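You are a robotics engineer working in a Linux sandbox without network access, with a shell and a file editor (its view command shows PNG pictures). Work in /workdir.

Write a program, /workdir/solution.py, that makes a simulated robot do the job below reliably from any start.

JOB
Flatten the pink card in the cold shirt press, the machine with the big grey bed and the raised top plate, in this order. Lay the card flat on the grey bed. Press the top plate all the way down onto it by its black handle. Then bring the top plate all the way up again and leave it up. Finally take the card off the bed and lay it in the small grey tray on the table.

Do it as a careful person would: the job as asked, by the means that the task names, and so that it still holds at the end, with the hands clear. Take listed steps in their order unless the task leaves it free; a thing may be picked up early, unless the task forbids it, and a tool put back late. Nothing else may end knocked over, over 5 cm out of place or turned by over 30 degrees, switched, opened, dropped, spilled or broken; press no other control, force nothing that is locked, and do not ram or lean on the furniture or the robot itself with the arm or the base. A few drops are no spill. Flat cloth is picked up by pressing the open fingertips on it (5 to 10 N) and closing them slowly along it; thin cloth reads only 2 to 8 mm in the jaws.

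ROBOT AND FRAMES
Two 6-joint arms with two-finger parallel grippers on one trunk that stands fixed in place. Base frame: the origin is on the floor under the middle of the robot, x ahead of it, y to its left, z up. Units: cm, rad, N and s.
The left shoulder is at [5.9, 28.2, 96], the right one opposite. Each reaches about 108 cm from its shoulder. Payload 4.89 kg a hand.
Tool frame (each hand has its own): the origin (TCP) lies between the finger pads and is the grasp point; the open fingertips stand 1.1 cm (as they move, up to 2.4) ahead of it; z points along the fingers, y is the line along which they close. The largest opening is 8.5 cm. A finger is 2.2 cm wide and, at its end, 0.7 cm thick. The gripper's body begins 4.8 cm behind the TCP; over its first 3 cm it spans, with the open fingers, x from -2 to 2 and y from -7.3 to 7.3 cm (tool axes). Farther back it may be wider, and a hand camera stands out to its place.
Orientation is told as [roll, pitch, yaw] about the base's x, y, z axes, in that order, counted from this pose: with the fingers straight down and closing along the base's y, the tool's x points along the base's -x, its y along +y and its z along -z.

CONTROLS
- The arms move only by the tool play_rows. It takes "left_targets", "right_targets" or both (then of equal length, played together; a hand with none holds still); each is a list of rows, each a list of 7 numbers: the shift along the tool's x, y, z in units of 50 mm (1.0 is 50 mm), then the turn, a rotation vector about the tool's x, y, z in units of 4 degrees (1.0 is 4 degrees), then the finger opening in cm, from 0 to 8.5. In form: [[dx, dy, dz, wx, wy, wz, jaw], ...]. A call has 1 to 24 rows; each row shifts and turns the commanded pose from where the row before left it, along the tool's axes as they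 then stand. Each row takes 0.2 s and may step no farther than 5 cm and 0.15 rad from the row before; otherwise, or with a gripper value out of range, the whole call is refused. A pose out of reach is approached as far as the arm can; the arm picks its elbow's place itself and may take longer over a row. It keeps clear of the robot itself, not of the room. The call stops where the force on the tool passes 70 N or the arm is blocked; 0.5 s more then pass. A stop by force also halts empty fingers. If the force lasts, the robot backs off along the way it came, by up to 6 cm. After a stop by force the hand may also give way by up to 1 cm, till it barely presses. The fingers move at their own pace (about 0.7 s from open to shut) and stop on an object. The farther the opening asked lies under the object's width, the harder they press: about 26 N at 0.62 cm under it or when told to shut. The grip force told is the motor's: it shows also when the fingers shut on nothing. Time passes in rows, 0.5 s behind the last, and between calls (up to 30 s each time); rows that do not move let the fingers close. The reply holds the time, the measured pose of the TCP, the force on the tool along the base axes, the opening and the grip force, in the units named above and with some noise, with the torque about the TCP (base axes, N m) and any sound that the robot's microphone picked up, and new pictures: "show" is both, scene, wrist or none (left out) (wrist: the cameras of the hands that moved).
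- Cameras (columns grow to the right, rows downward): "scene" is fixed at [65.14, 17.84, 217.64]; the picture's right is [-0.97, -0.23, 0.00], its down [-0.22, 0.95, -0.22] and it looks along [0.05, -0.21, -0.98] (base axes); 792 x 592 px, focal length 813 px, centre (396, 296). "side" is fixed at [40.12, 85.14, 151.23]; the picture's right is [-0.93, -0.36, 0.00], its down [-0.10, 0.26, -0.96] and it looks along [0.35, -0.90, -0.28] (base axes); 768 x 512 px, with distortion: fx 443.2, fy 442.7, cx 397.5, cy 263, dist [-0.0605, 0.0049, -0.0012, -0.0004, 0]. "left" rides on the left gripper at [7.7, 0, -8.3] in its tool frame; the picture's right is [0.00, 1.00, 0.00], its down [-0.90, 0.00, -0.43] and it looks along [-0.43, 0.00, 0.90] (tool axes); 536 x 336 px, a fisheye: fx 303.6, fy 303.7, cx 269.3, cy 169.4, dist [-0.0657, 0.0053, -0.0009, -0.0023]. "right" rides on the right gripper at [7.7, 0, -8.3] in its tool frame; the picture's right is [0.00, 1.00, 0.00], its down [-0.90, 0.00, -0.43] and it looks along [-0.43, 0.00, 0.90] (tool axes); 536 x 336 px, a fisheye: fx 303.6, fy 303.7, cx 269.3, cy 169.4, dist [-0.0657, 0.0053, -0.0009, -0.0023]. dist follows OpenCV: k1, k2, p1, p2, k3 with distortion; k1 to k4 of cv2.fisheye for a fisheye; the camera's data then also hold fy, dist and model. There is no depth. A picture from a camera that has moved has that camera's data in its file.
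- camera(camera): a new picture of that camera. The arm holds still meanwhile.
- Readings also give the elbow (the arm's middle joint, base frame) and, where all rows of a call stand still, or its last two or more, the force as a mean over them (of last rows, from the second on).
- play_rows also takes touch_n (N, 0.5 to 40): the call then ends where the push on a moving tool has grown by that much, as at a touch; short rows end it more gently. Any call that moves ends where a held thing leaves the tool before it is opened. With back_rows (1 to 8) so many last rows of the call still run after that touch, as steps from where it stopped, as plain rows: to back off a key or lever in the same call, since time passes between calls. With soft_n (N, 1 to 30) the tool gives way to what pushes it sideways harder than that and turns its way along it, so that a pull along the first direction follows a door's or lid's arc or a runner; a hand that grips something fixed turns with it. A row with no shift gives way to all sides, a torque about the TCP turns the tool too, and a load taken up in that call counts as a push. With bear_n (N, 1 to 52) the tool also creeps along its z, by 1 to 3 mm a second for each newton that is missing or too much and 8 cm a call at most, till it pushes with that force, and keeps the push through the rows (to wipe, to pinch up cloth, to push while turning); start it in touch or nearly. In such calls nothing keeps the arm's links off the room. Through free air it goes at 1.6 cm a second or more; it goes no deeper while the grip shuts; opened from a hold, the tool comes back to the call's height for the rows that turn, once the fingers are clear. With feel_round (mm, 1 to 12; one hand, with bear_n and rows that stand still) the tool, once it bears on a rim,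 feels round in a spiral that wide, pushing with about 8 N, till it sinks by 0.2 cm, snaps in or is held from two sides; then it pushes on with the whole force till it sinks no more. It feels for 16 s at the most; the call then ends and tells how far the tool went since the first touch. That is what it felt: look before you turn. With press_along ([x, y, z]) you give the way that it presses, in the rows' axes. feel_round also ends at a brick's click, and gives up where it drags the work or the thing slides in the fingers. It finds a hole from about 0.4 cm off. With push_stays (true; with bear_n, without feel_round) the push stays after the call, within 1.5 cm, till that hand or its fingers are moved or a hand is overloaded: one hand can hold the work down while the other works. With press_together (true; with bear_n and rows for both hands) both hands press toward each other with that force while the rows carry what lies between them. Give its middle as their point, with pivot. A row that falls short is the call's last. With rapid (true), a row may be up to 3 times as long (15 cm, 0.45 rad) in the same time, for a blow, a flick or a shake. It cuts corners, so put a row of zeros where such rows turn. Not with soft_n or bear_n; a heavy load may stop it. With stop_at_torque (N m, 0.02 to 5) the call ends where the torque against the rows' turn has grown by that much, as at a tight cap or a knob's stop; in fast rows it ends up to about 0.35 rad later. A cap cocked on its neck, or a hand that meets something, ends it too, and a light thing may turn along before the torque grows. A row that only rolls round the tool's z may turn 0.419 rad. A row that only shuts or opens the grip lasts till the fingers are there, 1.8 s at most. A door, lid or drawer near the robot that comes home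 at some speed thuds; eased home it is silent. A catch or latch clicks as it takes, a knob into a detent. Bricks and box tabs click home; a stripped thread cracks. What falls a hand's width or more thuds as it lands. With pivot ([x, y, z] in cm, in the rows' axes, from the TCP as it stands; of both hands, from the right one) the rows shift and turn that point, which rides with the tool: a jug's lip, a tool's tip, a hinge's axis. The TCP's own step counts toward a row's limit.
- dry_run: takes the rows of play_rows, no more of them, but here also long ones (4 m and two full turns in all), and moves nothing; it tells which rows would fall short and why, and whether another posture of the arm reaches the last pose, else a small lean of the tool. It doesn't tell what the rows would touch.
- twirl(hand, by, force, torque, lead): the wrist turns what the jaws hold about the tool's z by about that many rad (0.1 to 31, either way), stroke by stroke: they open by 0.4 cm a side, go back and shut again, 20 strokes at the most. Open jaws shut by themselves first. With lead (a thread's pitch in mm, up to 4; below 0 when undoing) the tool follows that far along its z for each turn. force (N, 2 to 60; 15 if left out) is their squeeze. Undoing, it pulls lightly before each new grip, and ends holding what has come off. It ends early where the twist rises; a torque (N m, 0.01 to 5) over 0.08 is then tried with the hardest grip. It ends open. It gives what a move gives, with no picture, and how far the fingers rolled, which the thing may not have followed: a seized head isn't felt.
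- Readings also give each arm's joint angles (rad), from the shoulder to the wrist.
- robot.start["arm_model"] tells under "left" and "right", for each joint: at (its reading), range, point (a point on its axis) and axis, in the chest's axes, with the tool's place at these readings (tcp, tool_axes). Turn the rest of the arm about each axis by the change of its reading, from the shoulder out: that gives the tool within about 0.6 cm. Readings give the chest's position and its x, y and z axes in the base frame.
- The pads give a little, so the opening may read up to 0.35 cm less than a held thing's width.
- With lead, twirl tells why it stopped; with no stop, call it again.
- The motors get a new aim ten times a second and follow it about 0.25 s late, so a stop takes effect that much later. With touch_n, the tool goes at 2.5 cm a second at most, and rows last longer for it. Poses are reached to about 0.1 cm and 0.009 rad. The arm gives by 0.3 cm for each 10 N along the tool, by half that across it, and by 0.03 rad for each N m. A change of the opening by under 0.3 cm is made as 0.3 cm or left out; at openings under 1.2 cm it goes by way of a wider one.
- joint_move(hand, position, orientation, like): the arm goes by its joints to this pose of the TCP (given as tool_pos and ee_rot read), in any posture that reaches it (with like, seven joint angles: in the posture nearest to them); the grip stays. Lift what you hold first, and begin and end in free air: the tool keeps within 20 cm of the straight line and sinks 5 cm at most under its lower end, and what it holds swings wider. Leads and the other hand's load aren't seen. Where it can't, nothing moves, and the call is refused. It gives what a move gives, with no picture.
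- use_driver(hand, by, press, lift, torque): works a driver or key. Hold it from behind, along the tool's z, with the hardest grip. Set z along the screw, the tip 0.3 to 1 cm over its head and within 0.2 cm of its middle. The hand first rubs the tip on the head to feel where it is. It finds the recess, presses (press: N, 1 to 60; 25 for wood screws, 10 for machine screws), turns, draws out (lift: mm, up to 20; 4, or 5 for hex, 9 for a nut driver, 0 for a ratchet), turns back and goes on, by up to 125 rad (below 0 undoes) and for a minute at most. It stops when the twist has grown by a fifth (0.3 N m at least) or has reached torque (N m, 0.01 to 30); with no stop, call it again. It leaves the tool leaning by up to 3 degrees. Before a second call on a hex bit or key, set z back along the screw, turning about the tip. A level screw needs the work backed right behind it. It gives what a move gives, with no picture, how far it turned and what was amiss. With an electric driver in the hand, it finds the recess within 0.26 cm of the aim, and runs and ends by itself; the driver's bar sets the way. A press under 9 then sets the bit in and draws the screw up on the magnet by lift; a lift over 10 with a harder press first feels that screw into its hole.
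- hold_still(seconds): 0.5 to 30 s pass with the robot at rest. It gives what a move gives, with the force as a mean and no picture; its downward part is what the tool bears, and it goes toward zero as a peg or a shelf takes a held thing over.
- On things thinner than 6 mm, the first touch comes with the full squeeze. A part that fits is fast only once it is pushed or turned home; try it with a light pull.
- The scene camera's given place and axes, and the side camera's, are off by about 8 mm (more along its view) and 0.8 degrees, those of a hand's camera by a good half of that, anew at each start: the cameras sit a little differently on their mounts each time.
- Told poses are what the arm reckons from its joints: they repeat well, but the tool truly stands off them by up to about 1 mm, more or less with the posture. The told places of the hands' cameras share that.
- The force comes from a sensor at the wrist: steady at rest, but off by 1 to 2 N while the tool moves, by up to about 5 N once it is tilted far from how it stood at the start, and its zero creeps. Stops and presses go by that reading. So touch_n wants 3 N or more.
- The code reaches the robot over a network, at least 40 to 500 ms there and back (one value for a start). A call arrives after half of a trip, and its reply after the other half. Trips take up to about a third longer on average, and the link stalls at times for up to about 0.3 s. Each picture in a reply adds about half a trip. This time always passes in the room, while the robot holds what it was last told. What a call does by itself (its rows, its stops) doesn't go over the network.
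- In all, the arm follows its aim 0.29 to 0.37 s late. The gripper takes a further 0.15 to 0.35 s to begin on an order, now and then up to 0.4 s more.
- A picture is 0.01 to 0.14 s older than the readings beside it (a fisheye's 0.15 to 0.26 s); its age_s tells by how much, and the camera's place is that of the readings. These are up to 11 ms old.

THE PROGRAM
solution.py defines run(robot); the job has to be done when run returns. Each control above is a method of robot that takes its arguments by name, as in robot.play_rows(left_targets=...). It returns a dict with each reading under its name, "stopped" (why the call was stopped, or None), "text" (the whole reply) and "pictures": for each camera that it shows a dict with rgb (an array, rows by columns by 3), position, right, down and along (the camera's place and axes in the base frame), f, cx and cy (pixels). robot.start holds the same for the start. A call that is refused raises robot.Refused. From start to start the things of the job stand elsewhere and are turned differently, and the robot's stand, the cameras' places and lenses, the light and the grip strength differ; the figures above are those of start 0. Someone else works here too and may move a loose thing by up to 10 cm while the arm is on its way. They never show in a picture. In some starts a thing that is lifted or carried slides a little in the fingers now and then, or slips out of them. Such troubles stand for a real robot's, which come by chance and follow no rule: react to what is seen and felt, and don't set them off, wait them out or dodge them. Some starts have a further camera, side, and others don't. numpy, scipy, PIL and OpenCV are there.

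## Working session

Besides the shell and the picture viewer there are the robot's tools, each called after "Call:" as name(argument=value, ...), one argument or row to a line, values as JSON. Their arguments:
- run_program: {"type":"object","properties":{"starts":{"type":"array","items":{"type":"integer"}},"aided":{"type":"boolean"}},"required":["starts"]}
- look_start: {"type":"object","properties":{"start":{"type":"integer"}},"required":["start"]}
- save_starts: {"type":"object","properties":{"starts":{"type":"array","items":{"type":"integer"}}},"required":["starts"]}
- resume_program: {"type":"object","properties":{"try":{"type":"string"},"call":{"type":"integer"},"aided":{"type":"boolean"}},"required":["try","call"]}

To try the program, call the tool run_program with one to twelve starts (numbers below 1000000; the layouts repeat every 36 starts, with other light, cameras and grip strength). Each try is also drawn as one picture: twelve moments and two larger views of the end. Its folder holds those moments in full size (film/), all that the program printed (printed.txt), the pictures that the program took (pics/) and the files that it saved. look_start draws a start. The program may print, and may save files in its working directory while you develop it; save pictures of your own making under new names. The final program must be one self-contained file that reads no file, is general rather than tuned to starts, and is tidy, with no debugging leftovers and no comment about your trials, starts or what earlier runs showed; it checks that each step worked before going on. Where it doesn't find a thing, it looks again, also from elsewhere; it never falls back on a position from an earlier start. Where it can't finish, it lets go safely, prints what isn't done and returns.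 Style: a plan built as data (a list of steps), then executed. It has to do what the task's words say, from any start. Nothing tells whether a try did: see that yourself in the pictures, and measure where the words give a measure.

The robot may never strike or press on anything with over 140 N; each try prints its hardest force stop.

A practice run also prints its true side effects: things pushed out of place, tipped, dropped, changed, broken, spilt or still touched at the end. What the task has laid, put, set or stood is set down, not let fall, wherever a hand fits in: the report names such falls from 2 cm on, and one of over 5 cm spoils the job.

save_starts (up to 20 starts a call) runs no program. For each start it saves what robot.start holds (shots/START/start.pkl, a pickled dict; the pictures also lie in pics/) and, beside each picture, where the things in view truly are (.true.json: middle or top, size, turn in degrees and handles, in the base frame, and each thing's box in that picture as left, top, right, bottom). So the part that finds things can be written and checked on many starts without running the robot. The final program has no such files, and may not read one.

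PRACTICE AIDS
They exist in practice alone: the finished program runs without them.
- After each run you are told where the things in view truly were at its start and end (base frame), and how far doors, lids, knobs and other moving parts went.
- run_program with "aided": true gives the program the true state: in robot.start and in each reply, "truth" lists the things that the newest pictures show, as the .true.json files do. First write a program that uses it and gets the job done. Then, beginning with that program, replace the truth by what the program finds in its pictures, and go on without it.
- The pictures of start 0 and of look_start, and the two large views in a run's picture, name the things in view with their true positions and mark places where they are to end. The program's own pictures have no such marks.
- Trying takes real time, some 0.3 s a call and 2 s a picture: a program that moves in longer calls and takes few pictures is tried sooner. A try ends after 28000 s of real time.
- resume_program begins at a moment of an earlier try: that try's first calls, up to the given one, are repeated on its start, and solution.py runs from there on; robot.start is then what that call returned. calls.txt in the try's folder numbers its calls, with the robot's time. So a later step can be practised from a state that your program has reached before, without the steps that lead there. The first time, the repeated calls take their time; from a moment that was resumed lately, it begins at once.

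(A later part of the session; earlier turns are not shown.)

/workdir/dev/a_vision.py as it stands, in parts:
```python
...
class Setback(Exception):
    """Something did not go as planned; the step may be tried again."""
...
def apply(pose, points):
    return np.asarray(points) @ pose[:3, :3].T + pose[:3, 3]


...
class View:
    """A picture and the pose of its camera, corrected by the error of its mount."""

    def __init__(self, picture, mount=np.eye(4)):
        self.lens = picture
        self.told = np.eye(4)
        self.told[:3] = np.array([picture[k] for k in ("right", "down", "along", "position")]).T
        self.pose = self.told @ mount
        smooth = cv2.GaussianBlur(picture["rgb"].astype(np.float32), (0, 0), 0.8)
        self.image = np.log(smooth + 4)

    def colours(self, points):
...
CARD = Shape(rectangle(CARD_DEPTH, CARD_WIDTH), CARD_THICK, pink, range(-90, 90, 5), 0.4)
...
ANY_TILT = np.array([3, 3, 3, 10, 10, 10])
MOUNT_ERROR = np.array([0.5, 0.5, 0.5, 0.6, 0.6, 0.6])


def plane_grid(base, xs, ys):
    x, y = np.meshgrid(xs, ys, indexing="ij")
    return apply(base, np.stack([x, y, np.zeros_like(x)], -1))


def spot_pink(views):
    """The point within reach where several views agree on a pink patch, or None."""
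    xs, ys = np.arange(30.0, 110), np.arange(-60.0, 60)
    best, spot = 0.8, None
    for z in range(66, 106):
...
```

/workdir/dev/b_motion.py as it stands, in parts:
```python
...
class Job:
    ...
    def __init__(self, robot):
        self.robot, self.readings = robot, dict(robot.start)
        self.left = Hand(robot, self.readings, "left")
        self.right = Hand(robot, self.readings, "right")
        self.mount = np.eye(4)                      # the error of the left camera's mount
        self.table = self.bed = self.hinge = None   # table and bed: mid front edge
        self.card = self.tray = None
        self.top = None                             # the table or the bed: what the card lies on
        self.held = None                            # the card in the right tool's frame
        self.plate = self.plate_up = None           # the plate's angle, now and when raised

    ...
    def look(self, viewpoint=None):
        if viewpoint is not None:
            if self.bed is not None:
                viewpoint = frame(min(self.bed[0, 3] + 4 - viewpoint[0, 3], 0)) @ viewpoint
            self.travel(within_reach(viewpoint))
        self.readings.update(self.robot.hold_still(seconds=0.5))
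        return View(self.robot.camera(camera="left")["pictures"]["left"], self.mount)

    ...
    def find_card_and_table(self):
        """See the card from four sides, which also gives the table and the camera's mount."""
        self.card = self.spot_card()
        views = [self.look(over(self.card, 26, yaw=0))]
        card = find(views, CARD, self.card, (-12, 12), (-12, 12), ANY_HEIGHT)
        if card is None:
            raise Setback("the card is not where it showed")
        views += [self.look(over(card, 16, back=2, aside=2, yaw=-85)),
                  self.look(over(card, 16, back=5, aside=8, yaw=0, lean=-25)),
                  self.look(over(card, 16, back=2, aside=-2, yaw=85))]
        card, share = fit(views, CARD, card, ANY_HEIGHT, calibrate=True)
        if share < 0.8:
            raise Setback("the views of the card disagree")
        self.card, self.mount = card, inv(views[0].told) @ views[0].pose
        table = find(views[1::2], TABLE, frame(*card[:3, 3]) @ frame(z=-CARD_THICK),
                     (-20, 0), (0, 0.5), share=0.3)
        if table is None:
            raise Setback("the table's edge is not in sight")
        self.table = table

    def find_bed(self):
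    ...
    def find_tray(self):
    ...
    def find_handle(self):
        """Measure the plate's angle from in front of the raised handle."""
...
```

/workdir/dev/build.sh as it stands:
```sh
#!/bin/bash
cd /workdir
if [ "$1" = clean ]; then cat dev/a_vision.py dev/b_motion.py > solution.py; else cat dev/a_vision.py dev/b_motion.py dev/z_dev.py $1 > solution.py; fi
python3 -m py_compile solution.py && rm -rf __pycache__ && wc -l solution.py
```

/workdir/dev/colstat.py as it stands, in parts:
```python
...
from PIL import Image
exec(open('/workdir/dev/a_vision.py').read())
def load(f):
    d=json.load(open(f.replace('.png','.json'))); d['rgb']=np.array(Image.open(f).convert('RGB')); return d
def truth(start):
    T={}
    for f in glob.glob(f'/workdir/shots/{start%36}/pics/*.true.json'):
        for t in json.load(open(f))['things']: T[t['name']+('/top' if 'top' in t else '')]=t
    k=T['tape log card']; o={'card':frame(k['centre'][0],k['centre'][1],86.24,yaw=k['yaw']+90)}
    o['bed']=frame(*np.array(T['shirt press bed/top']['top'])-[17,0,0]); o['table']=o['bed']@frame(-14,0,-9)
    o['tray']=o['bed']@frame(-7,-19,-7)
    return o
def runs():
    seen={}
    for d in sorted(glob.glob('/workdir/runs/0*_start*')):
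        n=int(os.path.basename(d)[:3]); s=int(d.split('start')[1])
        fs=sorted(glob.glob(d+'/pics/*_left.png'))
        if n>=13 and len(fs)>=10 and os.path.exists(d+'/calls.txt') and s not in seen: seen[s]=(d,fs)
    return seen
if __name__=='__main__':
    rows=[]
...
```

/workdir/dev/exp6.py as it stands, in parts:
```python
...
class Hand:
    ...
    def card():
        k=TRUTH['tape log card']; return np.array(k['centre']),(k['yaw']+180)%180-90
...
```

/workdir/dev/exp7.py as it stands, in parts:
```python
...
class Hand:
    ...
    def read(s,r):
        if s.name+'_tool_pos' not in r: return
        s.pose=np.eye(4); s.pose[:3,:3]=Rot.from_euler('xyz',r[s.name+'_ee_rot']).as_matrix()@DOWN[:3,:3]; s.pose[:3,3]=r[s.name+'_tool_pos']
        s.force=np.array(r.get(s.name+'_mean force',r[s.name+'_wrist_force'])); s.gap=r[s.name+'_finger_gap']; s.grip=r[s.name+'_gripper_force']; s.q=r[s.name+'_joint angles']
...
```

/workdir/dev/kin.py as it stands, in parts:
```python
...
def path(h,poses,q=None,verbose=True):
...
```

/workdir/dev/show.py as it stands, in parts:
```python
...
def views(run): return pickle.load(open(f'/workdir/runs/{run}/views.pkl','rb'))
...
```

```bash
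cd /workdir; cp solution.py dev/final_v2.py
python3 - <<'EOF'
def edit(p,*pairs):
    s=open(p).read()
    for a,b in pairs:
        assert s.count(a)==1,a
        s=s.replace(a,b)
    open(p,'w').write(s)
edit('/workdir/dev/a_vision.py',
('''    """A picture and the pose of its camera, corrected by the error of its mount."""

    def __init__(self, picture, mount=np.eye(4)):''','''    """A picture and the pose of its camera, corrected for its mount's error and colour cast."""

    def __init__(self, picture, mount=np.eye(4), cast=(0, 0, 0)):'''),
('''np.log(smooth + 4)
''','''np.log(smooth + 4) - np.float32(cast)
'''),
('''MOUNT_ERROR = np.array([0.5, 0.5, 0.5, 0.6, 0.6, 0.6])

''','''MOUNT_ERROR = np.array([0.5, 0.5, 0.5, 0.6, 0.6, 0.6])

WOOD = np.array([0.24, 0, -0.32])               # the table's log colour, less its green


def colour_cast(view, card):
    """How far the view's colours are off, judged by the wood round the card."""
    ring = apply(card, CARD.points + np.multiply.outer([1, 1.5, 2], CARD.normals))
    colours = view.colours(ring)
    return np.nanmedian(colours - colours[..., 1:2], (0, 1)) - WOOD

'''))
edit('/workdir/dev/b_motion.py',
('''# the error of the left camera's mount
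''','''# the error of the left camera's mount
        self.cast = np.zeros(3)                     # and that of its colours
'''),
('''["pictures"]["left"], self.mount)''','''["pictures"]["left"], self.mount, self.cast)'''),
('''which also gives the table and the camera's mount."""''','''which also gives the table and calibrates the camera."""'''),
('''            raise Setback("the card is not where it showed")
''','''            raise Setback("the card is not where it showed")
        self.cast += colour_cast(views[0], card)
'''))
EOF
dev/build.sh clean; awk 'length>100' solution.py
cat > dev/stress.py <<'EOF'
"""Replay the survey pictures of earlier tries through the perception, with extra degradation."""
import sys, glob, json, os
os.environ['OMP_NUM_THREADS']='1'; os.environ['OPENBLAS_NUM_THREADS']='1'
import numpy as np, cv2
from multiprocessing import Pool
sys.path.insert(0,'/workdir/dev')
import colstat as C
cv2.setNumThreads(1)
SRC=open(sys.argv[1]).read()
COND={'plain':{}, 'cool':dict(g=(-.13,0,.13)), 'warm':dict(g=(.13,0,-.13)), 'green':dict(g=(-.08,0,-.08)), 'magenta':dict(g=(.08,0,.08)),
      'dark':dict(g=(-.6,-.6,-.6),noise=3), 'bright':dict(g=(.3,.3,.3)), 'blur':dict(blur=1.2), 'noise':dict(noise=9), 'pale':dict(sat=.7), 'vivid':dict(sat=1.3)}
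def degrade(p,g=(0,0,0),blur=0,noise=0,sat=1):
    im=p['rgb'].astype(np.float32)*np.exp(g).astype(np.float32)
    im=im.mean(2,keepdims=True)*(1-sat)+im*sat
    if blur: im=cv2.GaussianBlur(im,(0,0),blur)
    if noise: im=im+np.random.default_rng(0).normal(0,noise,im.shape)
    return dict(p,rgb=np.clip(im,0,255).astype(np.uint8))
def one(a):
    s,d,cond=a; G={}; exec(SRC,G)
    pics=[degrade(C.load(f),**COND[cond]) for f in sorted(glob.glob(d+'/pics/*.png')) if not os.path.basename(f).startswith('000')][:12]
    class R:
        start={}
        def hold_still(s,**k): return {}
        def camera(s,camera): return {'pictures':{camera:pics.pop(0)}}
    job=G['Job'](R()); job.travel=lambda *a,**k:None; job.left.move=lambda *a,**k:None
    log={}; nm={id(G[k]):k.lower() for k in ('CARD','TRAY','BED','TABLE')}
    fit,search=G['fit'],G['search']
    def f2(v,sh,*a,**k):
        p,m=fit(v,sh,*a,**k); key=nm[id(sh)]+'_share'; log[key]=min(log.get(key,9),m); return p,m
    def s2(v,sh,*a):
        c,p=search(v,sh,*a); key=nm[id(sh)]+'_con'; log[key]=min(log.get(key,9),c); return c,p
    G['fit'],G['search']=f2,s2; T=C.truth(s)
    try:
        job.find_card_and_table(); job.find_bed()
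        if s!=144019: job.find_tray(); job.find_handle(); log['plate']=abs(job.plate-55)
    except Exception as e: log['fail']=repr(e)
    for k in ('card','table','bed','tray'):
        if getattr(job,k) is not None and 'fail' not in log: log[k+'_err']=float(np.linalg.norm(G['offset'](T[k],getattr(job,k))[:3]))
    return s,cond,log
if __name__=='__main__':
    rs=[(int(d.split('start')[1]),d) for d in sorted(glob.glob('/workdir/runs/0*_start*')) if int(os.path.basename(d)[:3]) in eval(sys.argv[2])]
    rs=[r for r in rs if r[0]!=144019]
    conds=sys.argv[3].split(',') if len(sys.argv)>3 else list(COND)
    with Pool(os.cpu_count()) as P: out=P.map(one,[(s,d,c) for c in conds for s,d in rs])
    for c in conds:
        L=[(s,l) for s,k,l in out if k==c]; keys=sorted({k for _,l in L for k in l if k!='fail'})
        print(f'{c:8s}',len(L),'fails',[(s,l['fail'][:40]) for s,l in L if 'fail' in l][:4],sum('fail' in l for _,l in L))
        print('        ',' '.join('%s %.2f'%(k,(max if 'err' in k or k=='plate' else min)(l[k] for _,l in L if k in l)) for k in keys))
EOF
nproc; time python3 dev/stress.py dev/final_v2.py "(33,)" plain,cool,warm; time python3 dev/stress.py solution.py "(33,)"
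```

```text
910 solution.py
2
plain    11 fails [] 0
         bed_con 0.60 bed_err 0.33 bed_share 0.58 card_con 0.91 card_err 0.28 card_share 0.99 plate 0.30 table_con 0.24 table_err 0.32 table_share 0.59 tray_con 0.67 tray_err 0.31 tray_share 0.50
cool     11 fails [(144001, "Setback('the bed is not in sight')"), (144003, "Setback('the bed is not in sight')"), (144005, "Setback('the bed is not in sight')"), (144008, "Setback('the bed is not in sight')")] 11
         bed_con 0.21 bed_share 0.27 card_con 0.92 card_share 0.99 table_con 0.15 table_share 0.54
warm     11 fails [(144001, "IndexError('pop from empty list')"), (144005, "Setback('the bed is not in sight')"), (144008, 'Setback("the table\'s edge is not in sigh'), (144012, 'Setback("the table\'s edge is not in sigh')] 7
         bed_con 0.12 bed_err 0.53 bed_share 0.34 card_con 0.89 card_err 0.15 card_share 0.97 plate 0.20 table_con 0.08 table_err 0.50 table_share 0.47 tray_con 0.35 tray_err 0.31 tray_share 0.40
plain    11 fails [] 0
         bed_con 0.54 bed_err 0.34 bed_share 0.58 card_con 0.91 card_err 0.30 card_share 0.99 plate 0.30 table_con 0.25 table_err 0.34 table_share 0.59 tray_con 0.67 tray_err 0.33 tray_share 0.50
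cool     11 fails [] 0
         bed_con 0.54 bed_err 0.34 bed_share 0.57 card_con 0.92 card_err 0.30 card_share 0.99 plate 0.40 table_con 0.24 table_err 0.34 table_share 0.57 tray_con 0.67 tray_err 0.33 tray_share 0.50
warm     11 fails [] 0
         bed_con 0.54 bed_err 0.37 bed_share 0.51 card_con 0.89 card_err 0.31 card_share 0.99 plate 0.40 table_con 0.25 table_err 0.36 table_share 0.58 tray_con 0.67 tray_err 0.34 tray_share 0.50
green    11 fails [] 0
         bed_con 0.54 bed_err 0.29 bed_share 0.54 card_con 0.77 card_err 0.26 card_share 1.00 plate 0.30 table_con 0.25 table_err 0.32 table_share 0.59 tray_con 0.67 tray_err 0.29 tray_share 0.50
magenta  11 fails [] 0
         bed_con 0.54 bed_err 0.43 bed_share 0.55 card_con 0.83 card_err 0.33 card_share 0.97 plate 0.40 table_con 0.24 table_err 0.38 table_share 0.58 tray_con 0.67 tray_err 0.36 tray_share 0.50
dark     11 fails [(144005, "Setback('the bed is not in sight')"), (144017, "Setback('the bed is not in sight')"), (144020, "Setback('the bed is not in sight')"), (144030, "Setback('the bed is not in sight')")] 4
         bed_con 0.12 bed_err 0.32 bed_share 0.32 card_con 0.91 card_err 0.28 card_share 0.99 plate 0.30 table_con 0.24 table_err 0.31 table_share 0.54 tray_con 0.67 tray_err 0.32 tray_share 0.48
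bright   11 fails [(144001, 'Setback("the table\'s edge is not in sigh'), (144012, 'Setback("the table\'s edge is not in sigh'), (144020, 'Setback("the table\'s edge is not in sigh')] 3
         bed_con 0.61 bed_err 0.38 bed_share 0.62 card_con 0.61 card_err 0.32 card_share 0.96 plate 0.40 table_con 0.15 table_err 0.36 table_share 0.04 tray_con 0.68 tray_err 0.35 tray_share 0.50
blur     11 fails [] 0
         bed_con 0.54 bed_err 0.44 bed_share 0.55 card_con 0.91 card_err 0.37 card_share 1.00 plate 0.40 table_con 0.24 table_err 0.41 table_share 0.55 tray_con 0.67 tray_err 0.40 tray_share 0.49
noise    11 fails [] 0
         bed_con 0.53 bed_err 0.37 bed_share 0.49 card_con 0.91 card_err 0.30 card_share 0.98 plate 0.40 table_con 0.24 table_err 0.35 table_share 0.48 tray_con 0.66 tray_err 0.34 tray_share 0.45
pale     11 fails [] 0
         bed_con 0.49 bed_err 0.31 bed_share 0.54 card_con 0.79 card_err 0.26 card_share 0.99 plate 0.30 table_con 0.16 table_err 0.33 table_share 0.55 tray_con 0.53 tray_err 0.30 tray_share 0.49
vivid    11 fails [] 0
         bed_con 0.43 bed_err 0.46 bed_share 0.58 card_con 0.90 card_err 0.37 card_share 0.99 plate 0.40 table_con 0.37 table_err 0.40 table_share 0.59 tray_con 0.65 tray_err 0.39 tray_share 0.51
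real	0m11.170s
user	0m19.562s
sys	0m0.495s

real	0m43.431s
user	1m23.339s
sys	0m1.272s
```

```bash
cd /workdir; python3 - <<'EOF'
def edit(p,*pairs):
    s=open(p).read()
    for a,b in pairs:
        assert s.count(a)==1,a
        s=s.replace(a,b)
    open(p,'w').write(s)
edit('/workdir/dev/a_vision.py',
('''WOOD = np.array([0.24, 0, -0.32])               # the table's log colour, less its green
''','''WOOD = np.array([5.3, 5.06, 4.74])              # the table's log colour in neutral light
'''),
('''    colours = view.colours(ring)
    return np.nanmedian(colours - colours[..., 1:2], (0, 1)) - WOOD
''','''    colours = view.colours(ring)
    green = colours[..., 1:2]
    return np.nanmedian(colours - green, (0, 1)) + np.nanmedian(green) - WOOD
'''))
edit('/workdir/dev/stress.py',("'bright':dict(g=(.3,.3,.3)),","'bright':dict(g=(.3,.3,.3)), 'lighter':dict(g=(.15,.15,.15)),"))
EOF
dev/build.sh clean; time python3 dev/stress.py solution.py "(22,23,24,33)"
```

```text
911 solution.py
plain    47 fails [] 0
         bed_con 0.52 bed_err 0.45 bed_share 0.50 card_con 0.86 card_err 0.39 card_share 0.91 plate 0.30 table_con 0.24 table_err 0.43 table_share 0.53 tray_con 0.66 tray_err 0.44 tray_share 0.50
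cool     47 fails [] 0
         bed_con 0.52 bed_err 0.45 bed_share 0.50 card_con 0.89 card_err 0.39 card_share 0.91 plate 0.40 table_con 0.22 table_err 0.43 table_share 0.53 tray_con 0.66 tray_err 0.43 tray_share 0.50
warm     47 fails [] 0
         bed_con 0.52 bed_err 0.47 bed_share 0.51 card_con 0.70 card_err 0.44 card_share 0.91 plate 0.40 table_con 0.18 table_err 0.49 table_share 0.46 tray_con 0.65 tray_err 0.48 tray_share 0.50
green    47 fails [] 0
         bed_con 0.52 bed_err 0.39 bed_share 0.42 card_con 0.61 card_err 0.37 card_share 0.91 plate 0.30 table_con 0.24 table_err 0.42 table_share 0.53 tray_con 0.66 tray_err 0.42 tray_share 0.50
magenta  47 fails [] 0
         bed_con 0.52 bed_err 0.55 bed_share 0.55 card_con 0.77 card_err 0.46 card_share 0.68 plate 0.40 table_con 0.21 table_err 0.47 table_share 0.53 tray_con 0.66 tray_err 0.52 tray_share 0.48
dark     47 fails [] 0
         bed_con 0.52 bed_err 0.44 bed_share 0.49 card_con 0.88 card_err 0.42 card_share 0.91 plate 0.40 table_con 0.23 table_err 0.48 table_share 0.51 tray_con 0.66 tray_err 0.46 tray_share 0.43
bright   47 fails [(7212, 'Setback("the table\'s edge is not in sigh'), (7233, 'Setback("the table\'s edge is not in sigh'), (36021, "Setback('the card is not where it showed"), (36023, 'Setback("the table\'s edge is not in sigh')] 13
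         bed_con 0.55 bed_err 0.46 bed_share 0.55 card_con 0.35 card_err 0.40 card_share 0.57 plate 0.40 table_con 0.14 table_err 0.42 table_share 0.04 tray_con 0.67 tray_err 0.44 tray_share 0.50
lighter  47 fails [] 0
         bed_con 0.52 bed_err 0.48 bed_share 0.52 card_con 0.67 card_err 0.44 card_share 0.91 plate 0.40 table_con 0.16 table_err 0.48 table_share 0.43 tray_con 0.64 tray_err 0.48 tray_share 0.49
blur     47 fails [] 0
         bed_con 0.51 bed_err 0.55 bed_share 0.48 card_con 0.89 card_err 0.54 card_share 0.84 plate 0.70 table_con 0.23 table_err 0.57 table_share 0.53 tray_con 0.66 tray_err 0.54 tray_share 0.49
noise    47 fails [] 0
         bed_con 0.52 bed_err 0.44 bed_share 0.48 card_con 0.81 card_err 0.41 card_share 0.90 plate 0.40 table_con 0.23 table_err 0.45 table_share 0.45 tray_con 0.65 tray_err 0.45 tray_share 0.45
pale     47 fails [] 0
         bed_con 0.49 bed_err 0.38 bed_share 0.49 card_con 0.66 card_err 0.33 card_share 0.92 plate 0.30 table_con 0.15 table_err 0.36 table_share 0.47 tray_con 0.51 tray_err 0.38 tray_share 0.49
vivid    47 fails [] 0
         bed_con 0.39 bed_err 0.55 bed_share 0.48 card_con 0.80 card_err 0.50 card_share 0.85 plate 0.50 table_con 0.32 table_err 0.54 table_share 0.53 tray_con 0.64 tray_err 0.53 tray_share 0.51
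real	3m36.637s
user	6m55.973s
sys	0m7.691s
```

Call:
run_program(
  starts=[144019,251031,377412,412877,503266,618940,702155,733801,845512,901377,955604,987123],
  aided=false,
)

```text
start 144019: the program ran to its end; ended at 363 s after 159 calls; force stops 0; side effects: none; picture: runs/034_start144019/film.png
truly, at the start (base frame, cm): tape log card middle [68.3, 11.8, 86.1], turned 57.0 degrees; shirt press bed top [92.0, 9.0, 95.0], turned -90.0 degrees; shirt press platen middle [100.1, 9.0, 117.4], turned to 55.0 degrees (shut 0.0, open 55.0); blank badge tray top [68.0, -10.0, 86.3], turned -90.0 degrees; old notes cassette middle [69.0, -27.0, 86.4], turned -85.0 degrees; blank badge tray middle [68.0, -10.0, 87.0], turned -90.0 degrees; scrap tape reel middle [71.0, -44.0, 86.5], turned 15.0 degrees
truly, at the end (base frame, cm): tape log card middle [67.8, -9.8, 86.4], turned 89.0 degrees; shirt press bed top [92.0, 9.0, 95.0], turned -90.0 degrees; shirt press platen middle [100.1, 9.0, 117.4], turned to 55.0 degrees (shut 0.0, open 55.0); blank badge tray top [68.0, -10.0, 86.3], turned -90.0 degrees; old notes cassette middle [69.0, -27.0, 86.4], turned -85.0 degrees; scrap tape reel middle [71.0, -44.0, 86.5], turned 15.0 degrees; blank badge tray middle [68.0, -10.0, 87.0], turned -90.0 degrees
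truly, parts that move: shirt press platen turns from 0 (shut) to 55 (open) degrees: 55 at the start, 0.2 to 55 on the way, 55 at the end; badge press ram slides from 0 (shut) to 52 (open) mm: 0 at the start, 0 to 0 on the way, 0 at the end; shirt press switch turns from 0 (shut) to 50 (open) degrees: -0 at the start, -0 to -0 on the way, -0 at the end; badge press lever turns from 0 (shut) to 60 (open) degrees: -0 at the start, -0 to -0 on the way, -0 at the end
Done: the card was pressed and lies in the tray.

start 251031: the program ran to its end; ended at 368 s after 169 calls; force stops 0; side effects: none; picture: runs/034_start251031/film.png
truly, at the start (base frame, cm): tape log card middle [61.2, 15.2, 86.1], turned -59.0 degrees; shirt press bed top [87.0, 9.0, 95.0], turned -90.0 degrees; shirt press platen middle [95.1, 9.0, 117.4], turned to 55.0 degrees (shut 0.0, open 55.0); blank badge tray top [63.0, -10.0, 86.3], turned -90.0 degrees; old notes cassette middle [64.0, -27.0, 86.4], turned -85.0 degrees; badge press lever middle [92.5, -31.0, 126.8], turned to -0.0 degrees (shut 0.0, open 60.0); scrap tape reel middle [66.0, -44.0, 86.5], turned 15.0 degrees; blank badge tray middle [63.0, -10.0, 87.0], turned -90.0 degrees
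truly, at the end (base frame, cm): tape log card middle [63.1, -9.8, 86.4], turned -89.0 degrees; shirt press bed top [87.0, 9.0, 95.0], turned -90.0 degrees; shirt press platen middle [95.1, 9.0, 117.4], turned to 55.0 degrees (shut 0.0, open 55.0); blank badge tray top [63.0, -10.0, 86.3], turned -90.0 degrees; old notes cassette middle [64.0, -27.0, 86.4], turned -85.0 degrees; scrap tape reel middle [66.0, -44.0, 86.5], turned 15.0 degrees; blank badge tray middle [63.0, -10.0, 87.0], turned -90.0 degrees; bulk eraser switch middle [76.0, -54.0, 90.3], turned to -0.0 degrees (shut 0.0, open 50.0); sticky tape reel middle [66.2, -64.0, 86.5], turned 25.0 degrees
truly, parts that move: shirt press platen turns from 0 (shut) to 55 (open) degrees: 55 at the start, 0.2 to 55 on the way, 55 at the end; badge press lever turns from 0 (shut) to 60 (open) degrees: -0 at the start, -0 to -0 on the way, -0 at the end; bulk eraser switch turns from 0 (shut) to 50 (open) degrees: -0 at the start, -0 to -0 on the way, -0 at the end; badge press ram slides from 0 (shut) to 52 (open) mm: 0 at the start, 0 to 0 on the way, 0 at the end; shirt press switch turns from 0 (shut) to 50 (open) degrees: -0 at the start, -0 to -0 on the way, -0 at the end
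Done: the card was pressed and lies in the tray.

start 377412: the program ran to its end; ended at 317 s after 145 calls; force stops 0; side effects: none; picture: runs/034_start377412/film.png
truly, at the start (base frame, cm): tape log card middle [61.5, 2.3, 86.1], turned -122.0 degrees; shirt press bed top [87.0, 4.0, 95.0], turned -90.0 degrees; shirt press platen middle [95.1, 4.0, 117.4], turned to 55.0 degrees (shut 0.0, open 55.0); blank badge tray top [63.0, -15.0, 86.3], turned -90.0 degrees; old notes cassette middle [64.0, -32.0, 86.4], turned -85.0 degrees; blank badge tray middle [63.0, -15.0, 87.0], turned -90.0 degrees; badge press lever middle [92.5, -36.0, 126.8], turned to -0.0 degrees (shut 0.0, open 60.0); scrap tape reel middle [66.0, -49.0, 86.5], turned 15.0 degrees
truly, at the end (base frame, cm): tape log card middle [62.8, -14.7, 86.4], turned -92.0 degrees; shirt press bed top [87.0, 4.0, 95.0], turned -90.0 degrees; shirt press platen middle [95.1, 4.0, 117.4], turned to 55.0 degrees (shut 0.0, open 55.0); blank badge tray top [63.1, -15.0, 86.3], turned -90.0 degrees; old notes cassette middle [64.0, -32.0, 86.4], turned -85.0 degrees; scrap tape reel middle [66.0, -49.0, 86.5], turned 15.0 degrees; blank badge tray middle [63.1, -15.0, 87.0], turned -90.0 degrees
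truly, parts that move: shirt press platen turns from 0 (shut) to 55 (open) degrees: 55 at the start, 0.2 to 55 on the way, 55 at the end; badge press lever turns from 0 (shut) to 60 (open) degrees: -0 at the start, -0 to -0 on the way, -0 at the end; bulk eraser switch turns from 0 (shut) to 50 (open) degrees: -0 at the start, -0 to -0 on the way, -0 at the end; shirt press switch turns from 0 (shut) to 50 (open) degrees: -0 at the start, -0 to -0 on the way, -0 at the end; badge press ram slides from 0 (shut) to 52 (open) mm: 0 at the start, 0 to 0 on the way, 0 at the end
Done: the card was pressed and lies in the tray.

start 412877: the program ran to its end; ended at 367 s after 157 calls; force stops 0; side effects: none; picture: runs/034_start412877/film.png
truly, at the start (base frame, cm): tape log card middle [61.8, 7.5, 86.1], turned 170.0 degrees; shirt press bed top [87.0, -1.0, 95.0], turned -90.0 degrees; shirt press platen middle [95.1, -1.0, 117.4], turned to 55.0 degrees (shut 0.0, open 55.0); blank badge tray top [63.0, -20.0, 86.3], turned -90.0 degrees; blank badge tray middle [63.0, -20.0, 87.0], turned -90.0 degrees; old notes cassette middle [64.0, -37.0, 86.4], turned -85.0 degrees; badge press lever middle [92.5, -41.0, 126.8], turned to -0.0 degrees (shut 0.0, open 60.0)
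truly, at the end (base frame, cm): tape log card middle [62.9, -19.9, 86.4], turned 92.0 degrees; shirt press bed top [87.0, -1.0, 95.0], turned -90.0 degrees; shirt press platen middle [95.1, -1.0, 117.4], turned to 55.0 degrees (shut 0.0, open 55.0); blank badge tray top [63.0, -20.0, 86.3], turned -90.0 degrees; old notes cassette middle [64.0, -37.0, 86.4], turned -85.0 degrees; blank badge tray middle [63.0, -20.0, 87.0], turned -90.0 degrees; scrap tape reel middle [66.0, -54.0, 86.5], turned 15.0 degrees
truly, parts that move: shirt press platen turns from 0 (shut) to 55 (open) degrees: 55 at the start, 0.2 to 55 on the way, 55 at the end; badge press lever turns from 0 (shut) to 60 (open) degrees: -0 at the start, -0 to -0 on the way, -0 at the end; shirt press switch turns from 0 (shut) to 50 (open) degrees: -0 at the start, -0 to -0 on the way, -0 at the end; badge press ram slides from 0 (shut) to 52 (open) mm: 0 at the start, 0 to 0 on the way, 0 at the end
Done: the card was pressed and lies in the tray.

start 503266: the program ran to its end; ended at 1302 s after 575 calls; force stops 0; side effects: none; picture: runs/034_start503266/film.png
truly, at the start (base frame, cm): tape log card middle [63.9, 11.6, 86.1], turned -90.0 degrees; shirt press bed top [87.0, 9.0, 95.0], turned -90.0 degrees; shirt press platen middle [95.1, 9.0, 117.4], turned to 55.0 degrees (shut 0.0, open 55.0); blank badge tray top [63.0, -10.0, 86.3], turned -90.0 degrees; old notes cassette middle [64.0, -27.0, 86.4], turned -85.0 degrees; badge press lever middle [92.5, -31.0, 126.8], turned to -0.0 degrees (shut 0.0, open 60.0); scrap tape reel middle [66.0, -44.0, 86.5], turned 15.0 degrees; blank badge tray middle [63.0, -10.0, 87.0], turned -90.0 degrees
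truly, at the end (base frame, cm): tape log card middle [62.3, -9.7, 86.4], turned -91.0 degrees; shirt press bed top [87.0, 9.0, 95.0], turned -90.0 degrees; shirt press platen middle [95.1, 9.0, 117.4], turned to 55.0 degrees (shut 0.0, open 55.0); blank badge tray top [61.8, -9.9, 86.3], turned -92.0 degrees; old notes cassette middle [64.0, -27.0, 86.4], turned -85.0 degrees; scrap tape reel middle [66.0, -44.0, 86.5], turned 15.0 degrees; blank badge tray middle [61.8, -9.9, 87.0], turned -92.0 degrees; bulk eraser switch middle [76.0, -54.0, 90.3], turned to -0.0 degrees (shut 0.0, open 50.0); sticky tape reel middle [66.2, -64.0, 86.5], turned 25.0 degrees
truly, parts that move: shirt press platen turns from 0 (shut) to 55 (open) degrees: 55 at the start, 0.2 to 55 on the way, 55 at the end; badge press lever turns from 0 (shut) to 60 (open) degrees: -0 at the start, -0 to -0 on the way, -0 at the end; bulk eraser switch turns from 0 (shut) to 50 (open) degrees: -0 at the start, -0 to -0 on the way, -0 at the end; shirt press switch turns from 0 (shut) to 50 (open) degrees: -0 at the start, -0 to -0 on the way, -0 at the end; badge press ram slides from 0 (shut) to 52 (open) mm: 0 at the start, 0 to 0 on the way, 0 at the end
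Setback in check_in_tray: the card does not lie flat in the tray
Setback in slide_to_edge: the card would not come to the edge
Setback in check_in_tray: the card does not lie flat in the tray
Setback in slide_to_edge: the card already lies in the tray
Setback in check_in_tray: the card does not lie flat in the tray
Setback in slide_to_edge: the card already lies in the tray
Done: the card was pressed and lies in the tray.

start 618940: the program ran to its end; ended at 369 s after 161 calls; force stops 0; side effects: none; picture: runs/034_start618940/film.png
truly, at the start (base frame, cm): tape log card middle [63.6, 10.4, 86.1], turned -111.0 degrees; shirt press bed top [87.0, 4.0, 95.0], turned -90.0 degrees; shirt press platen middle [95.1, 4.0, 117.4], turned to 55.0 degrees (shut 0.0, open 55.0); blank badge tray top [63.0, -15.0, 86.3], turned -90.0 degrees; old notes cassette middle [64.0, -32.0, 86.4], turned -85.0 degrees; blank badge tray middle [63.0, -15.0, 87.0], turned -90.0 degrees; badge press lever middle [92.5, -36.0, 126.8], turned to -0.0 degrees (shut 0.0, open 60.0); scrap tape reel middle [66.0, -49.0, 86.5], turned 15.0 degrees
truly, at the end (base frame, cm): tape log card middle [63.2, -14.7, 86.4], turned -91.0 degrees; shirt press bed top [87.0, 4.0, 95.0], turned -90.0 degrees; shirt press platen middle [95.1, 4.0, 117.4], turned to 55.0 degrees (shut 0.0, open 55.0); blank badge tray top [63.0, -15.0, 86.3], turned -90.0 degrees; old notes cassette middle [64.0, -32.0, 86.4], turned -85.0 degrees; scrap tape reel middle [66.0, -49.0, 86.5], turned 15.0 degrees; blank badge tray middle [63.0, -15.0, 87.0], turned -90.0 degrees
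truly, parts that move: shirt press platen turns from 0 (shut) to 55 (open) degrees: 55 at the start, 0.2 to 55 on the way, 55 at the end; badge press lever turns from 0 (shut) to 60 (open) degrees: -0 at the start, -0 to -0 on the way, -0 at the end; bulk eraser switch turns from 0 (shut) to 50 (open) degrees: -0 at the start, -0 to -0 on the way, -0 at the end; badge press ram slides from 0 (shut) to 52 (open) mm: 0 at the start, 0 to 0 on the way, 0 at the end; shirt press switch turns from 0 (shut) to 50 (open) degrees: -0 at the start, -0 to -0 on the way, -0 at the end
Done: the card was pressed and lies in the tray.

start 702155: the program ran to its end; ended at 341 s after 158 calls; force stops 0; side effects: none; picture: runs/034_start702155/film.png
truly, at the start (base frame, cm): tape log card middle [63.6, 8.1, 86.1], turned -100.0 degrees; shirt press bed top [87.0, 9.0, 95.0], turned -90.0 degrees; shirt press platen middle [95.1, 9.0, 117.4], turned to 55.0 degrees (shut 0.0, open 55.0); blank badge tray top [63.0, -10.0, 86.3], turned -90.0 degrees; old notes cassette middle [64.0, -27.0, 86.4], turned -85.0 degrees; badge press lever middle [92.5, -31.0, 126.8], turned to -0.0 degrees (shut 0.0, open 60.0); scrap tape reel middle [66.0, -44.0, 86.5], turned 15.0 degrees; blank badge tray middle [63.0, -10.0, 87.0], turned -90.0 degrees
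truly, at the end (base frame, cm): tape log card middle [62.7, -9.7, 86.4], turned -89.0 degrees; shirt press bed top [87.0, 9.0, 95.0], turned -90.0 degrees; shirt press platen middle [95.1, 9.0, 117.4], turned to 55.0 degrees (shut 0.0, open 55.0); blank badge tray top [63.1, -10.0, 86.3], turned -90.0 degrees; old notes cassette middle [64.0, -27.0, 86.4], turned -85.0 degrees; scrap tape reel middle [66.0, -44.0, 86.5], turned 15.0 degrees; blank badge tray middle [63.1, -10.0, 87.0], turned -90.0 degrees; bulk eraser switch middle [76.0, -54.0, 90.3], turned to -0.0 degrees (shut 0.0, open 50.0); sticky tape reel middle [66.2, -64.0, 86.5], turned 25.0 degrees
truly, parts that move: shirt press platen turns from 0 (shut) to 55 (open) degrees: 55 at the start, 0.2 to 55 on the way, 55 at the end; badge press lever turns from 0 (shut) to 60 (open) degrees: -0 at the start, -0 to -0 on the way, -0 at the end; bulk eraser switch turns from 0 (shut) to 50 (open) degrees: -0 at the start, -0 to -0 on the way, -0 at the end; badge press ram slides from 0 (shut) to 52 (open) mm: 0 at the start, 0 to 0 on the way, 0 at the end; shirt press switch turns from 0 (shut) to 50 (open) degrees: -0 at the start, -0 to -0 on the way, -0 at the end
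Done: the card was pressed and lies in the tray.

start 733801: the program ran to its end; ended at 345 s after 157 calls; force stops 0; side effects: none; picture: runs/034_start733801/film.png
truly, at the start (base frame, cm): tape log card middle [61.7, 3.7, 86.1], turned -49.0 degrees; shirt press bed top [87.0, -1.0, 95.0], turned -90.0 degrees; shirt press platen middle [95.1, -1.0, 117.4], turned to 55.0 degrees (shut 0.0, open 55.0); blank badge tray top [63.0, -20.0, 86.3], turned -90.0 degrees; blank badge tray middle [63.0, -20.0, 87.0], turned -90.0 degrees; old notes cassette middle [64.0, -37.0, 86.4], turned -85.0 degrees; badge press lever middle [92.5, -41.0, 126.8], turned to -0.0 degrees (shut 0.0, open 60.0)
truly, at the end (base frame, cm): tape log card middle [63.0, -19.8, 86.4], turned -90.0 degrees; shirt press bed top [87.0, -1.0, 95.0], turned -90.0 degrees; shirt press platen middle [95.1, -1.0, 117.4], turned to 55.0 degrees (shut 0.0, open 55.0); blank badge tray top [63.0, -20.0, 86.3], turned -90.0 degrees; old notes cassette middle [64.0, -37.0, 86.4], turned -85.0 degrees; blank badge tray middle [63.0, -20.0, 87.0], turned -90.0 degrees; scrap tape reel middle [66.0, -54.0, 86.5], turned 15.0 degrees
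truly, parts that move: shirt press platen turns from 0 (shut) to 55 (open) degrees: 55 at the start, 0.2 to 55 on the way, 55 at the end; badge press lever turns from 0 (shut) to 60 (open) degrees: -0 at the start, -0 to -0 on the way, -0 at the end; shirt press switch turns from 0 (shut) to 50 (open) degrees: -0 at the start, -0 to -0 on the way, -0 at the end; badge press ram slides from 0 (shut) to 52 (open) mm: 0 at the start, 0 to 0 on the way, 0 at the end
Done: the card was pressed and lies in the tray.

start 845512: the program ran to its end; ended at 367 s after 157 calls; force stops 0; side effects: none; picture: runs/034_start845512/film.png
truly, at the start (base frame, cm): tape log card middle [63.4, -0.5, 86.1], turned -68.0 degrees; shirt press bed top [87.0, -1.0, 95.0], turned -90.0 degrees; shirt press platen middle [95.1, -1.0, 117.4], turned to 55.0 degrees (shut 0.0, open 55.0); blank badge tray top [63.0, -20.0, 86.3], turned -90.0 degrees; blank badge tray middle [63.0, -20.0, 87.0], turned -90.0 degrees; old notes cassette middle [64.0, -37.0, 86.4], turned -85.0 degrees; badge press lever middle [92.5, -41.0, 126.8], turned to -0.0 degrees (shut 0.0, open 60.0)
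truly, at the end (base frame, cm): tape log card middle [62.9, -19.8, 86.4], turned -91.0 degrees; shirt press bed top [87.0, -1.0, 95.0], turned -90.0 degrees; shirt press platen middle [95.1, -1.0, 117.4], turned to 55.0 degrees (shut 0.0, open 55.0); blank badge tray top [63.0, -20.0, 86.3], turned -90.0 degrees; old notes cassette middle [64.0, -37.0, 86.4], turned -85.0 degrees; blank badge tray middle [63.0, -20.0, 87.0], turned -90.0 degrees; scrap tape reel middle [66.0, -54.0, 86.5], turned 15.0 degrees
truly, parts that move: shirt press platen turns from 0 (shut) to 55 (open) degrees: 55 at the start, 0.2 to 55 on the way, 55 at the end; badge press lever turns from 0 (shut) to 60 (open) degrees: -0 at the start, -0 to -0 on the way, -0 at the end; shirt press switch turns from 0 (shut) to 50 (open) degrees: -0 at the start, -0 to -0 on the way, -0 at the end; badge press ram slides from 0 (shut) to 52 (open) mm: 0 at the start, 0 to 0 on the way, 0 at the end
Done: the card was pressed and lies in the tray.

start 901377: the program ran to its end; ended at 350 s after 158 calls; force stops 0; side effects: none; picture: runs/034_start901377/film.png
truly, at the start (base frame, cm): tape log card middle [63.0, 16.2, 86.1], turned -126.0 degrees; shirt press bed top [87.0, 9.0, 95.0], turned -90.0 degrees; shirt press platen middle [95.1, 9.0, 117.4], turned to 55.0 degrees (shut 0.0, open 55.0); blank badge tray top [63.0, -10.0, 86.3], turned -90.0 degrees; old notes cassette middle [64.0, -27.0, 86.4], turned -85.0 degrees; badge press lever middle [92.5, -31.0, 126.8], turned to -0.0 degrees (shut 0.0, open 60.0); scrap tape reel middle [66.0, -44.0, 86.5], turned 15.0 degrees; blank badge tray middle [63.0, -10.0, 87.0], turned -90.0 degrees
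truly, at the end (base frame, cm): tape log card middle [62.8, -9.8, 86.4], turned -89.0 degrees; shirt press bed top [87.0, 9.0, 95.0], turned -90.0 degrees; shirt press platen middle [95.1, 9.0, 117.4], turned to 55.0 degrees (shut 0.0, open 55.0); blank badge tray top [63.0, -10.0, 86.3], turned -90.0 degrees; old notes cassette middle [64.0, -27.0, 86.4], turned -85.0 degrees; scrap tape reel middle [66.0, -44.0, 86.5], turned 15.0 degrees; blank badge tray middle [63.0, -10.0, 87.0], turned -90.0 degrees; bulk eraser switch middle [76.0, -54.0, 90.3], turned to -0.0 degrees (shut 0.0, open 50.0); sticky tape reel middle [66.2, -64.0, 86.5], turned 25.0 degrees
truly, parts that move: shirt press platen turns from 0 (shut) to 55 (open) degrees: 55 at the start, 0.2 to 55 on the way, 55 at the end; badge press lever turns from 0 (shut) to 60 (open) degrees: -0 at the start, -0 to -0 on the way, -0 at the end; bulk eraser switch turns from 0 (shut) to 50 (open) degrees: -0 at the start, -0 to -0 on the way, -0 at the end; shirt press switch turns from 0 (shut) to 50 (open) degrees: -0 at the start, -0 to -0 on the way, -0 at the end; badge press ram slides from 0 (shut) to 52 (open) mm: 0 at the start, 0 to 0 on the way, 0 at the end
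Done: the card was pressed and lies in the tray.

start 955604: the program ran to its end; ended at 390 s after 159 calls; force stops 0; side effects: none; picture: runs/034_start955604/film.png
truly, at the start (base frame, cm): tape log card middle [61.6, -3.2, 86.1], turned 57.0 degrees; shirt press bed top [87.0, -1.0, 95.0], turned -90.0 degrees; shirt press platen middle [95.1, -1.0, 117.4], turned to 55.0 degrees (shut 0.0, open 55.0); blank badge tray top [63.0, -20.0, 86.3], turned -90.0 degrees; blank badge tray middle [63.0, -20.0, 87.0], turned -90.0 degrees; old notes cassette middle [64.0, -37.0, 86.4], turned -85.0 degrees; badge press lever middle [92.5, -41.0, 126.8], turned to -0.0 degrees (shut 0.0, open 60.0)
truly, at the end (base frame, cm): tape log card middle [62.7, -19.8, 86.4], turned 92.0 degrees; shirt press bed top [87.0, -1.0, 95.0], turned -90.0 degrees; shirt press platen middle [95.1, -1.0, 117.4], turned to 55.0 degrees (shut 0.0, open 55.0); blank badge tray top [63.0, -20.0, 86.3], turned -90.0 degrees; old notes cassette middle [64.0, -37.0, 86.4], turned -85.0 degrees; blank badge tray middle [63.0, -20.0, 87.0], turned -90.0 degrees; scrap tape reel middle [66.0, -54.0, 86.5], turned 15.0 degrees
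truly, parts that move: shirt press platen turns from 0 (shut) to 55 (open) degrees: 55 at the start, 0.2 to 55 on the way, 55 at the end; badge press lever turns from 0 (shut) to 60 (open) degrees: -0 at the start, -0 to -0 on the way, -0 at the end; shirt press switch turns from 0 (shut) to 50 (open) degrees: -0 at the start, -0 to -0 on the way, -0 at the end; badge press ram slides from 0 (shut) to 52 (open) mm: 0 at the start, 0 to 0 on the way, 0 at the end
Done: the card was pressed and lies in the tray.

start 987123: the program ran to its end; ended at 347 s after 156 calls; force stops 0; side effects: none; picture: runs/034_start987123/film.png
truly, at the start (base frame, cm): tape log card middle [61.2, 15.2, 86.1], turned -59.0 degrees; shirt press bed top [87.0, 9.0, 95.0], turned -90.0 degrees; shirt press platen middle [95.1, 9.0, 117.4], turned to 55.0 degrees (shut 0.0, open 55.0); blank badge tray top [63.0, -10.0, 86.3], turned -90.0 degrees; old notes cassette middle [64.0, -27.0, 86.4], turned -85.0 degrees; badge press lever middle [92.5, -31.0, 126.8], turned to -0.0 degrees (shut 0.0, open 60.0); scrap tape reel middle [66.0, -44.0, 86.5], turned 15.0 degrees; blank badge tray middle [63.0, -10.0, 87.0], turned -90.0 degrees
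truly, at the end (base frame, cm): tape log card middle [63.0, -9.9, 86.4], turned -90.0 degrees; shirt press bed top [87.0, 9.0, 95.0], turned -90.0 degrees; shirt press platen middle [95.1, 9.0, 117.4], turned to 55.0 degrees (shut 0.0, open 55.0); blank badge tray top [63.0, -10.0, 86.3], turned -90.0 degrees; old notes cassette middle [64.0, -27.0, 86.4], turned -85.0 degrees; scrap tape reel middle [66.0, -44.0, 86.5], turned 15.0 degrees; blank badge tray middle [63.0, -10.0, 87.0], turned -90.0 degrees; bulk eraser switch middle [76.0, -54.0, 90.3], turned to -0.0 degrees (shut 0.0, open 50.0); sticky tape reel middle [66.2, -64.0, 86.5], turned 25.0 degrees
truly, parts that move: shirt press platen turns from 0 (shut) to 55 (open) degrees: 55 at the start, 0.2 to 55 on the way, 55 at the end; badge press lever turns from 0 (shut) to 60 (open) degrees: -0 at the start, -0 to -0 on the way, -0 at the end; bulk eraser switch turns from 0 (shut) to 50 (open) degrees: -0 at the start, -0 to -0 on the way, -0 at the end; badge press ram slides from 0 (shut) to 52 (open) mm: 0 at the start, 0 to 0 on the way, 0 at the end; shirt press switch turns from 0 (shut) to 50 (open) degrees: -0 at the start, -0 to -0 on the way, -0 at the end
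Done: the card was pressed and lies in the tray.
```

View /workdir/runs/034_start503266/film.png

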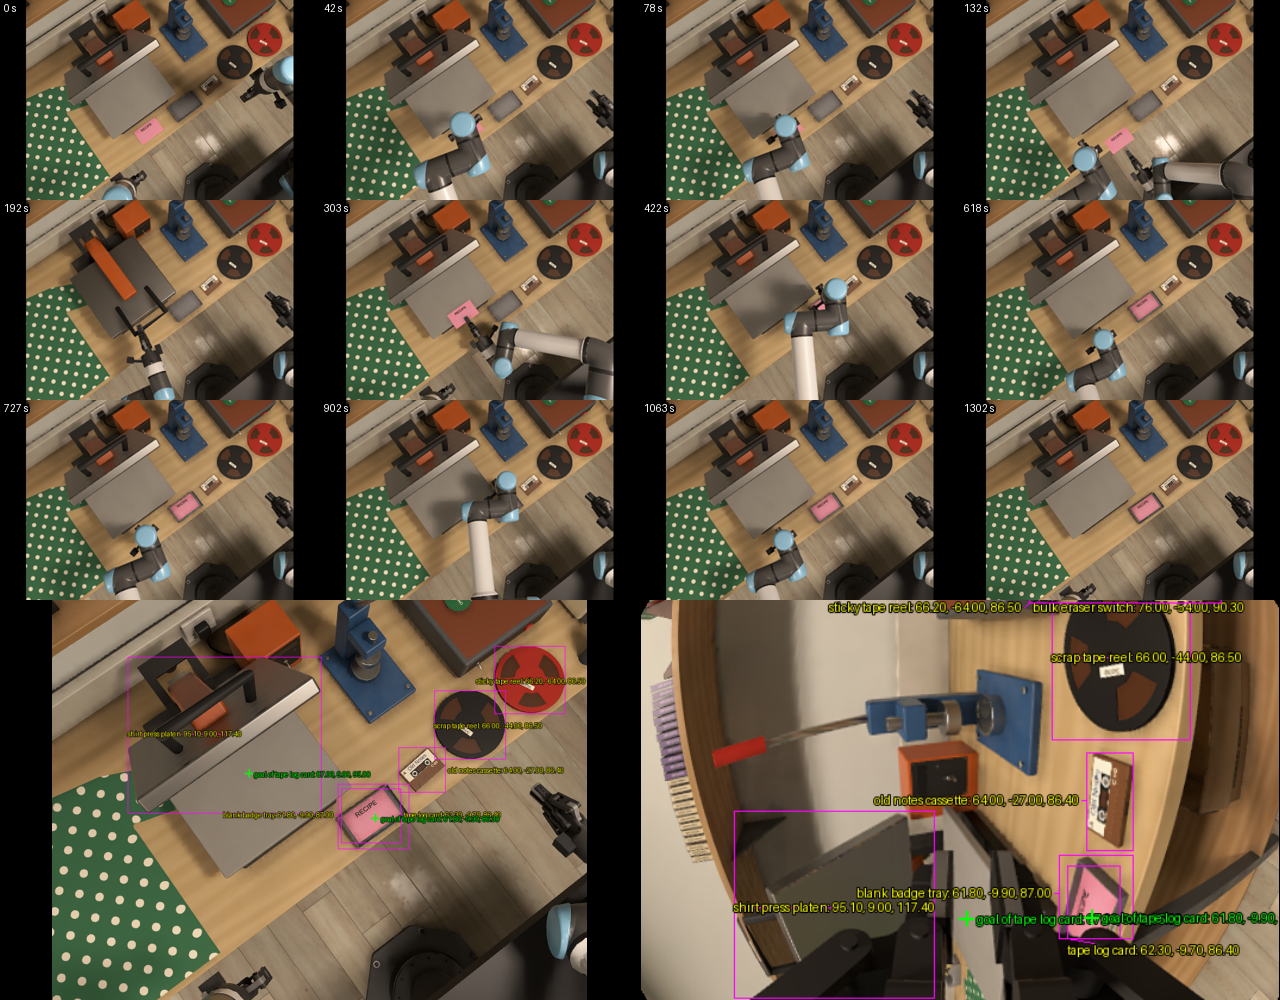

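```bash
cd /workdir/runs/034_start503266; grep camera calls.txt | awk '{printf "%s:%s ", $1,$2}'; echo; python3 -c "
from PIL import Image, ImageDraw
import glob
fs=sorted(glob.glob('pics/*_left.png'))[1:]
cams=[l.split()[0] for l in open('calls.txt') if 'camera' in l][1:]
print(len(fs),len(cams))
W,H=536,336
sel=list(zip(fs,cams))[26:42]
m=Image.new('RGB',(W*4,H*4))
for i,(f,c) in enumerate(sel):
    im=Image.open(f).convert('RGB'); ImageDraw.Draw(im).text((5,5),f+' call '+c,fill=(255,255,0))
    m.paste(im,((i%4)*W,(i//4)*H))
m.save('/workdir/dev/m3.png')
"
```

```text
5:9.1 8:12.4 11:17.5 14:21.7 17:26.9 20:32.0 23:37.1 26:42.3 29:47.7 32:53.0 35:58.4 39:69.4 43:79.2 47:89.4 54:102.4 58:110.0 65:124.4 69:133.8 83:167.8 110:244.6 114:254.3 117:259.6 120:264.2 124:269.0 132:285.4 136:294.9 146:317.6 154:335.3 158:343.9 163:355.4 166:360.7 169:363.4 173:372.1 188:413.7 191:419.1 194:421.8 198:430.5 213:471.9 216:477.2 219:480.0 223:488.6 238:529.9 241:535.2 244:538.0 248:546.7 263:588.1 266:593.4 269:596.2 273:604.8 288:646.0 291:651.3 294:654.1 298:662.7 313:704.4 316:709.8 319:712.7 323:721.3 338:762.5 341:767.9 344:770.6 348:779.3 363:820.5 366:825.8 371:838.4 375:847.1 380:858.5 383:864.0 386:867.0 390:875.7 405:917.2 408:922.6 411:925.3 415:933.9 430:975.3 433:980.6 436:983.6 440:992.2 455:1033.7 458:1039.1 461:1041.8 465:1050.5 480:1091.7 483:1097.0 486:1100.0 490:1108.6 505:1149.8 508:1155.1 511:1158.1 515:1166.8 520:1179.4 524:1188.0 529:1199.5 532:1204.8 535:1207.6 539:1216.2 554:1257.7 557:1263.0 560:1265.7 564:1274.4 569:1287.1 573:1295.7 
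100 100
```

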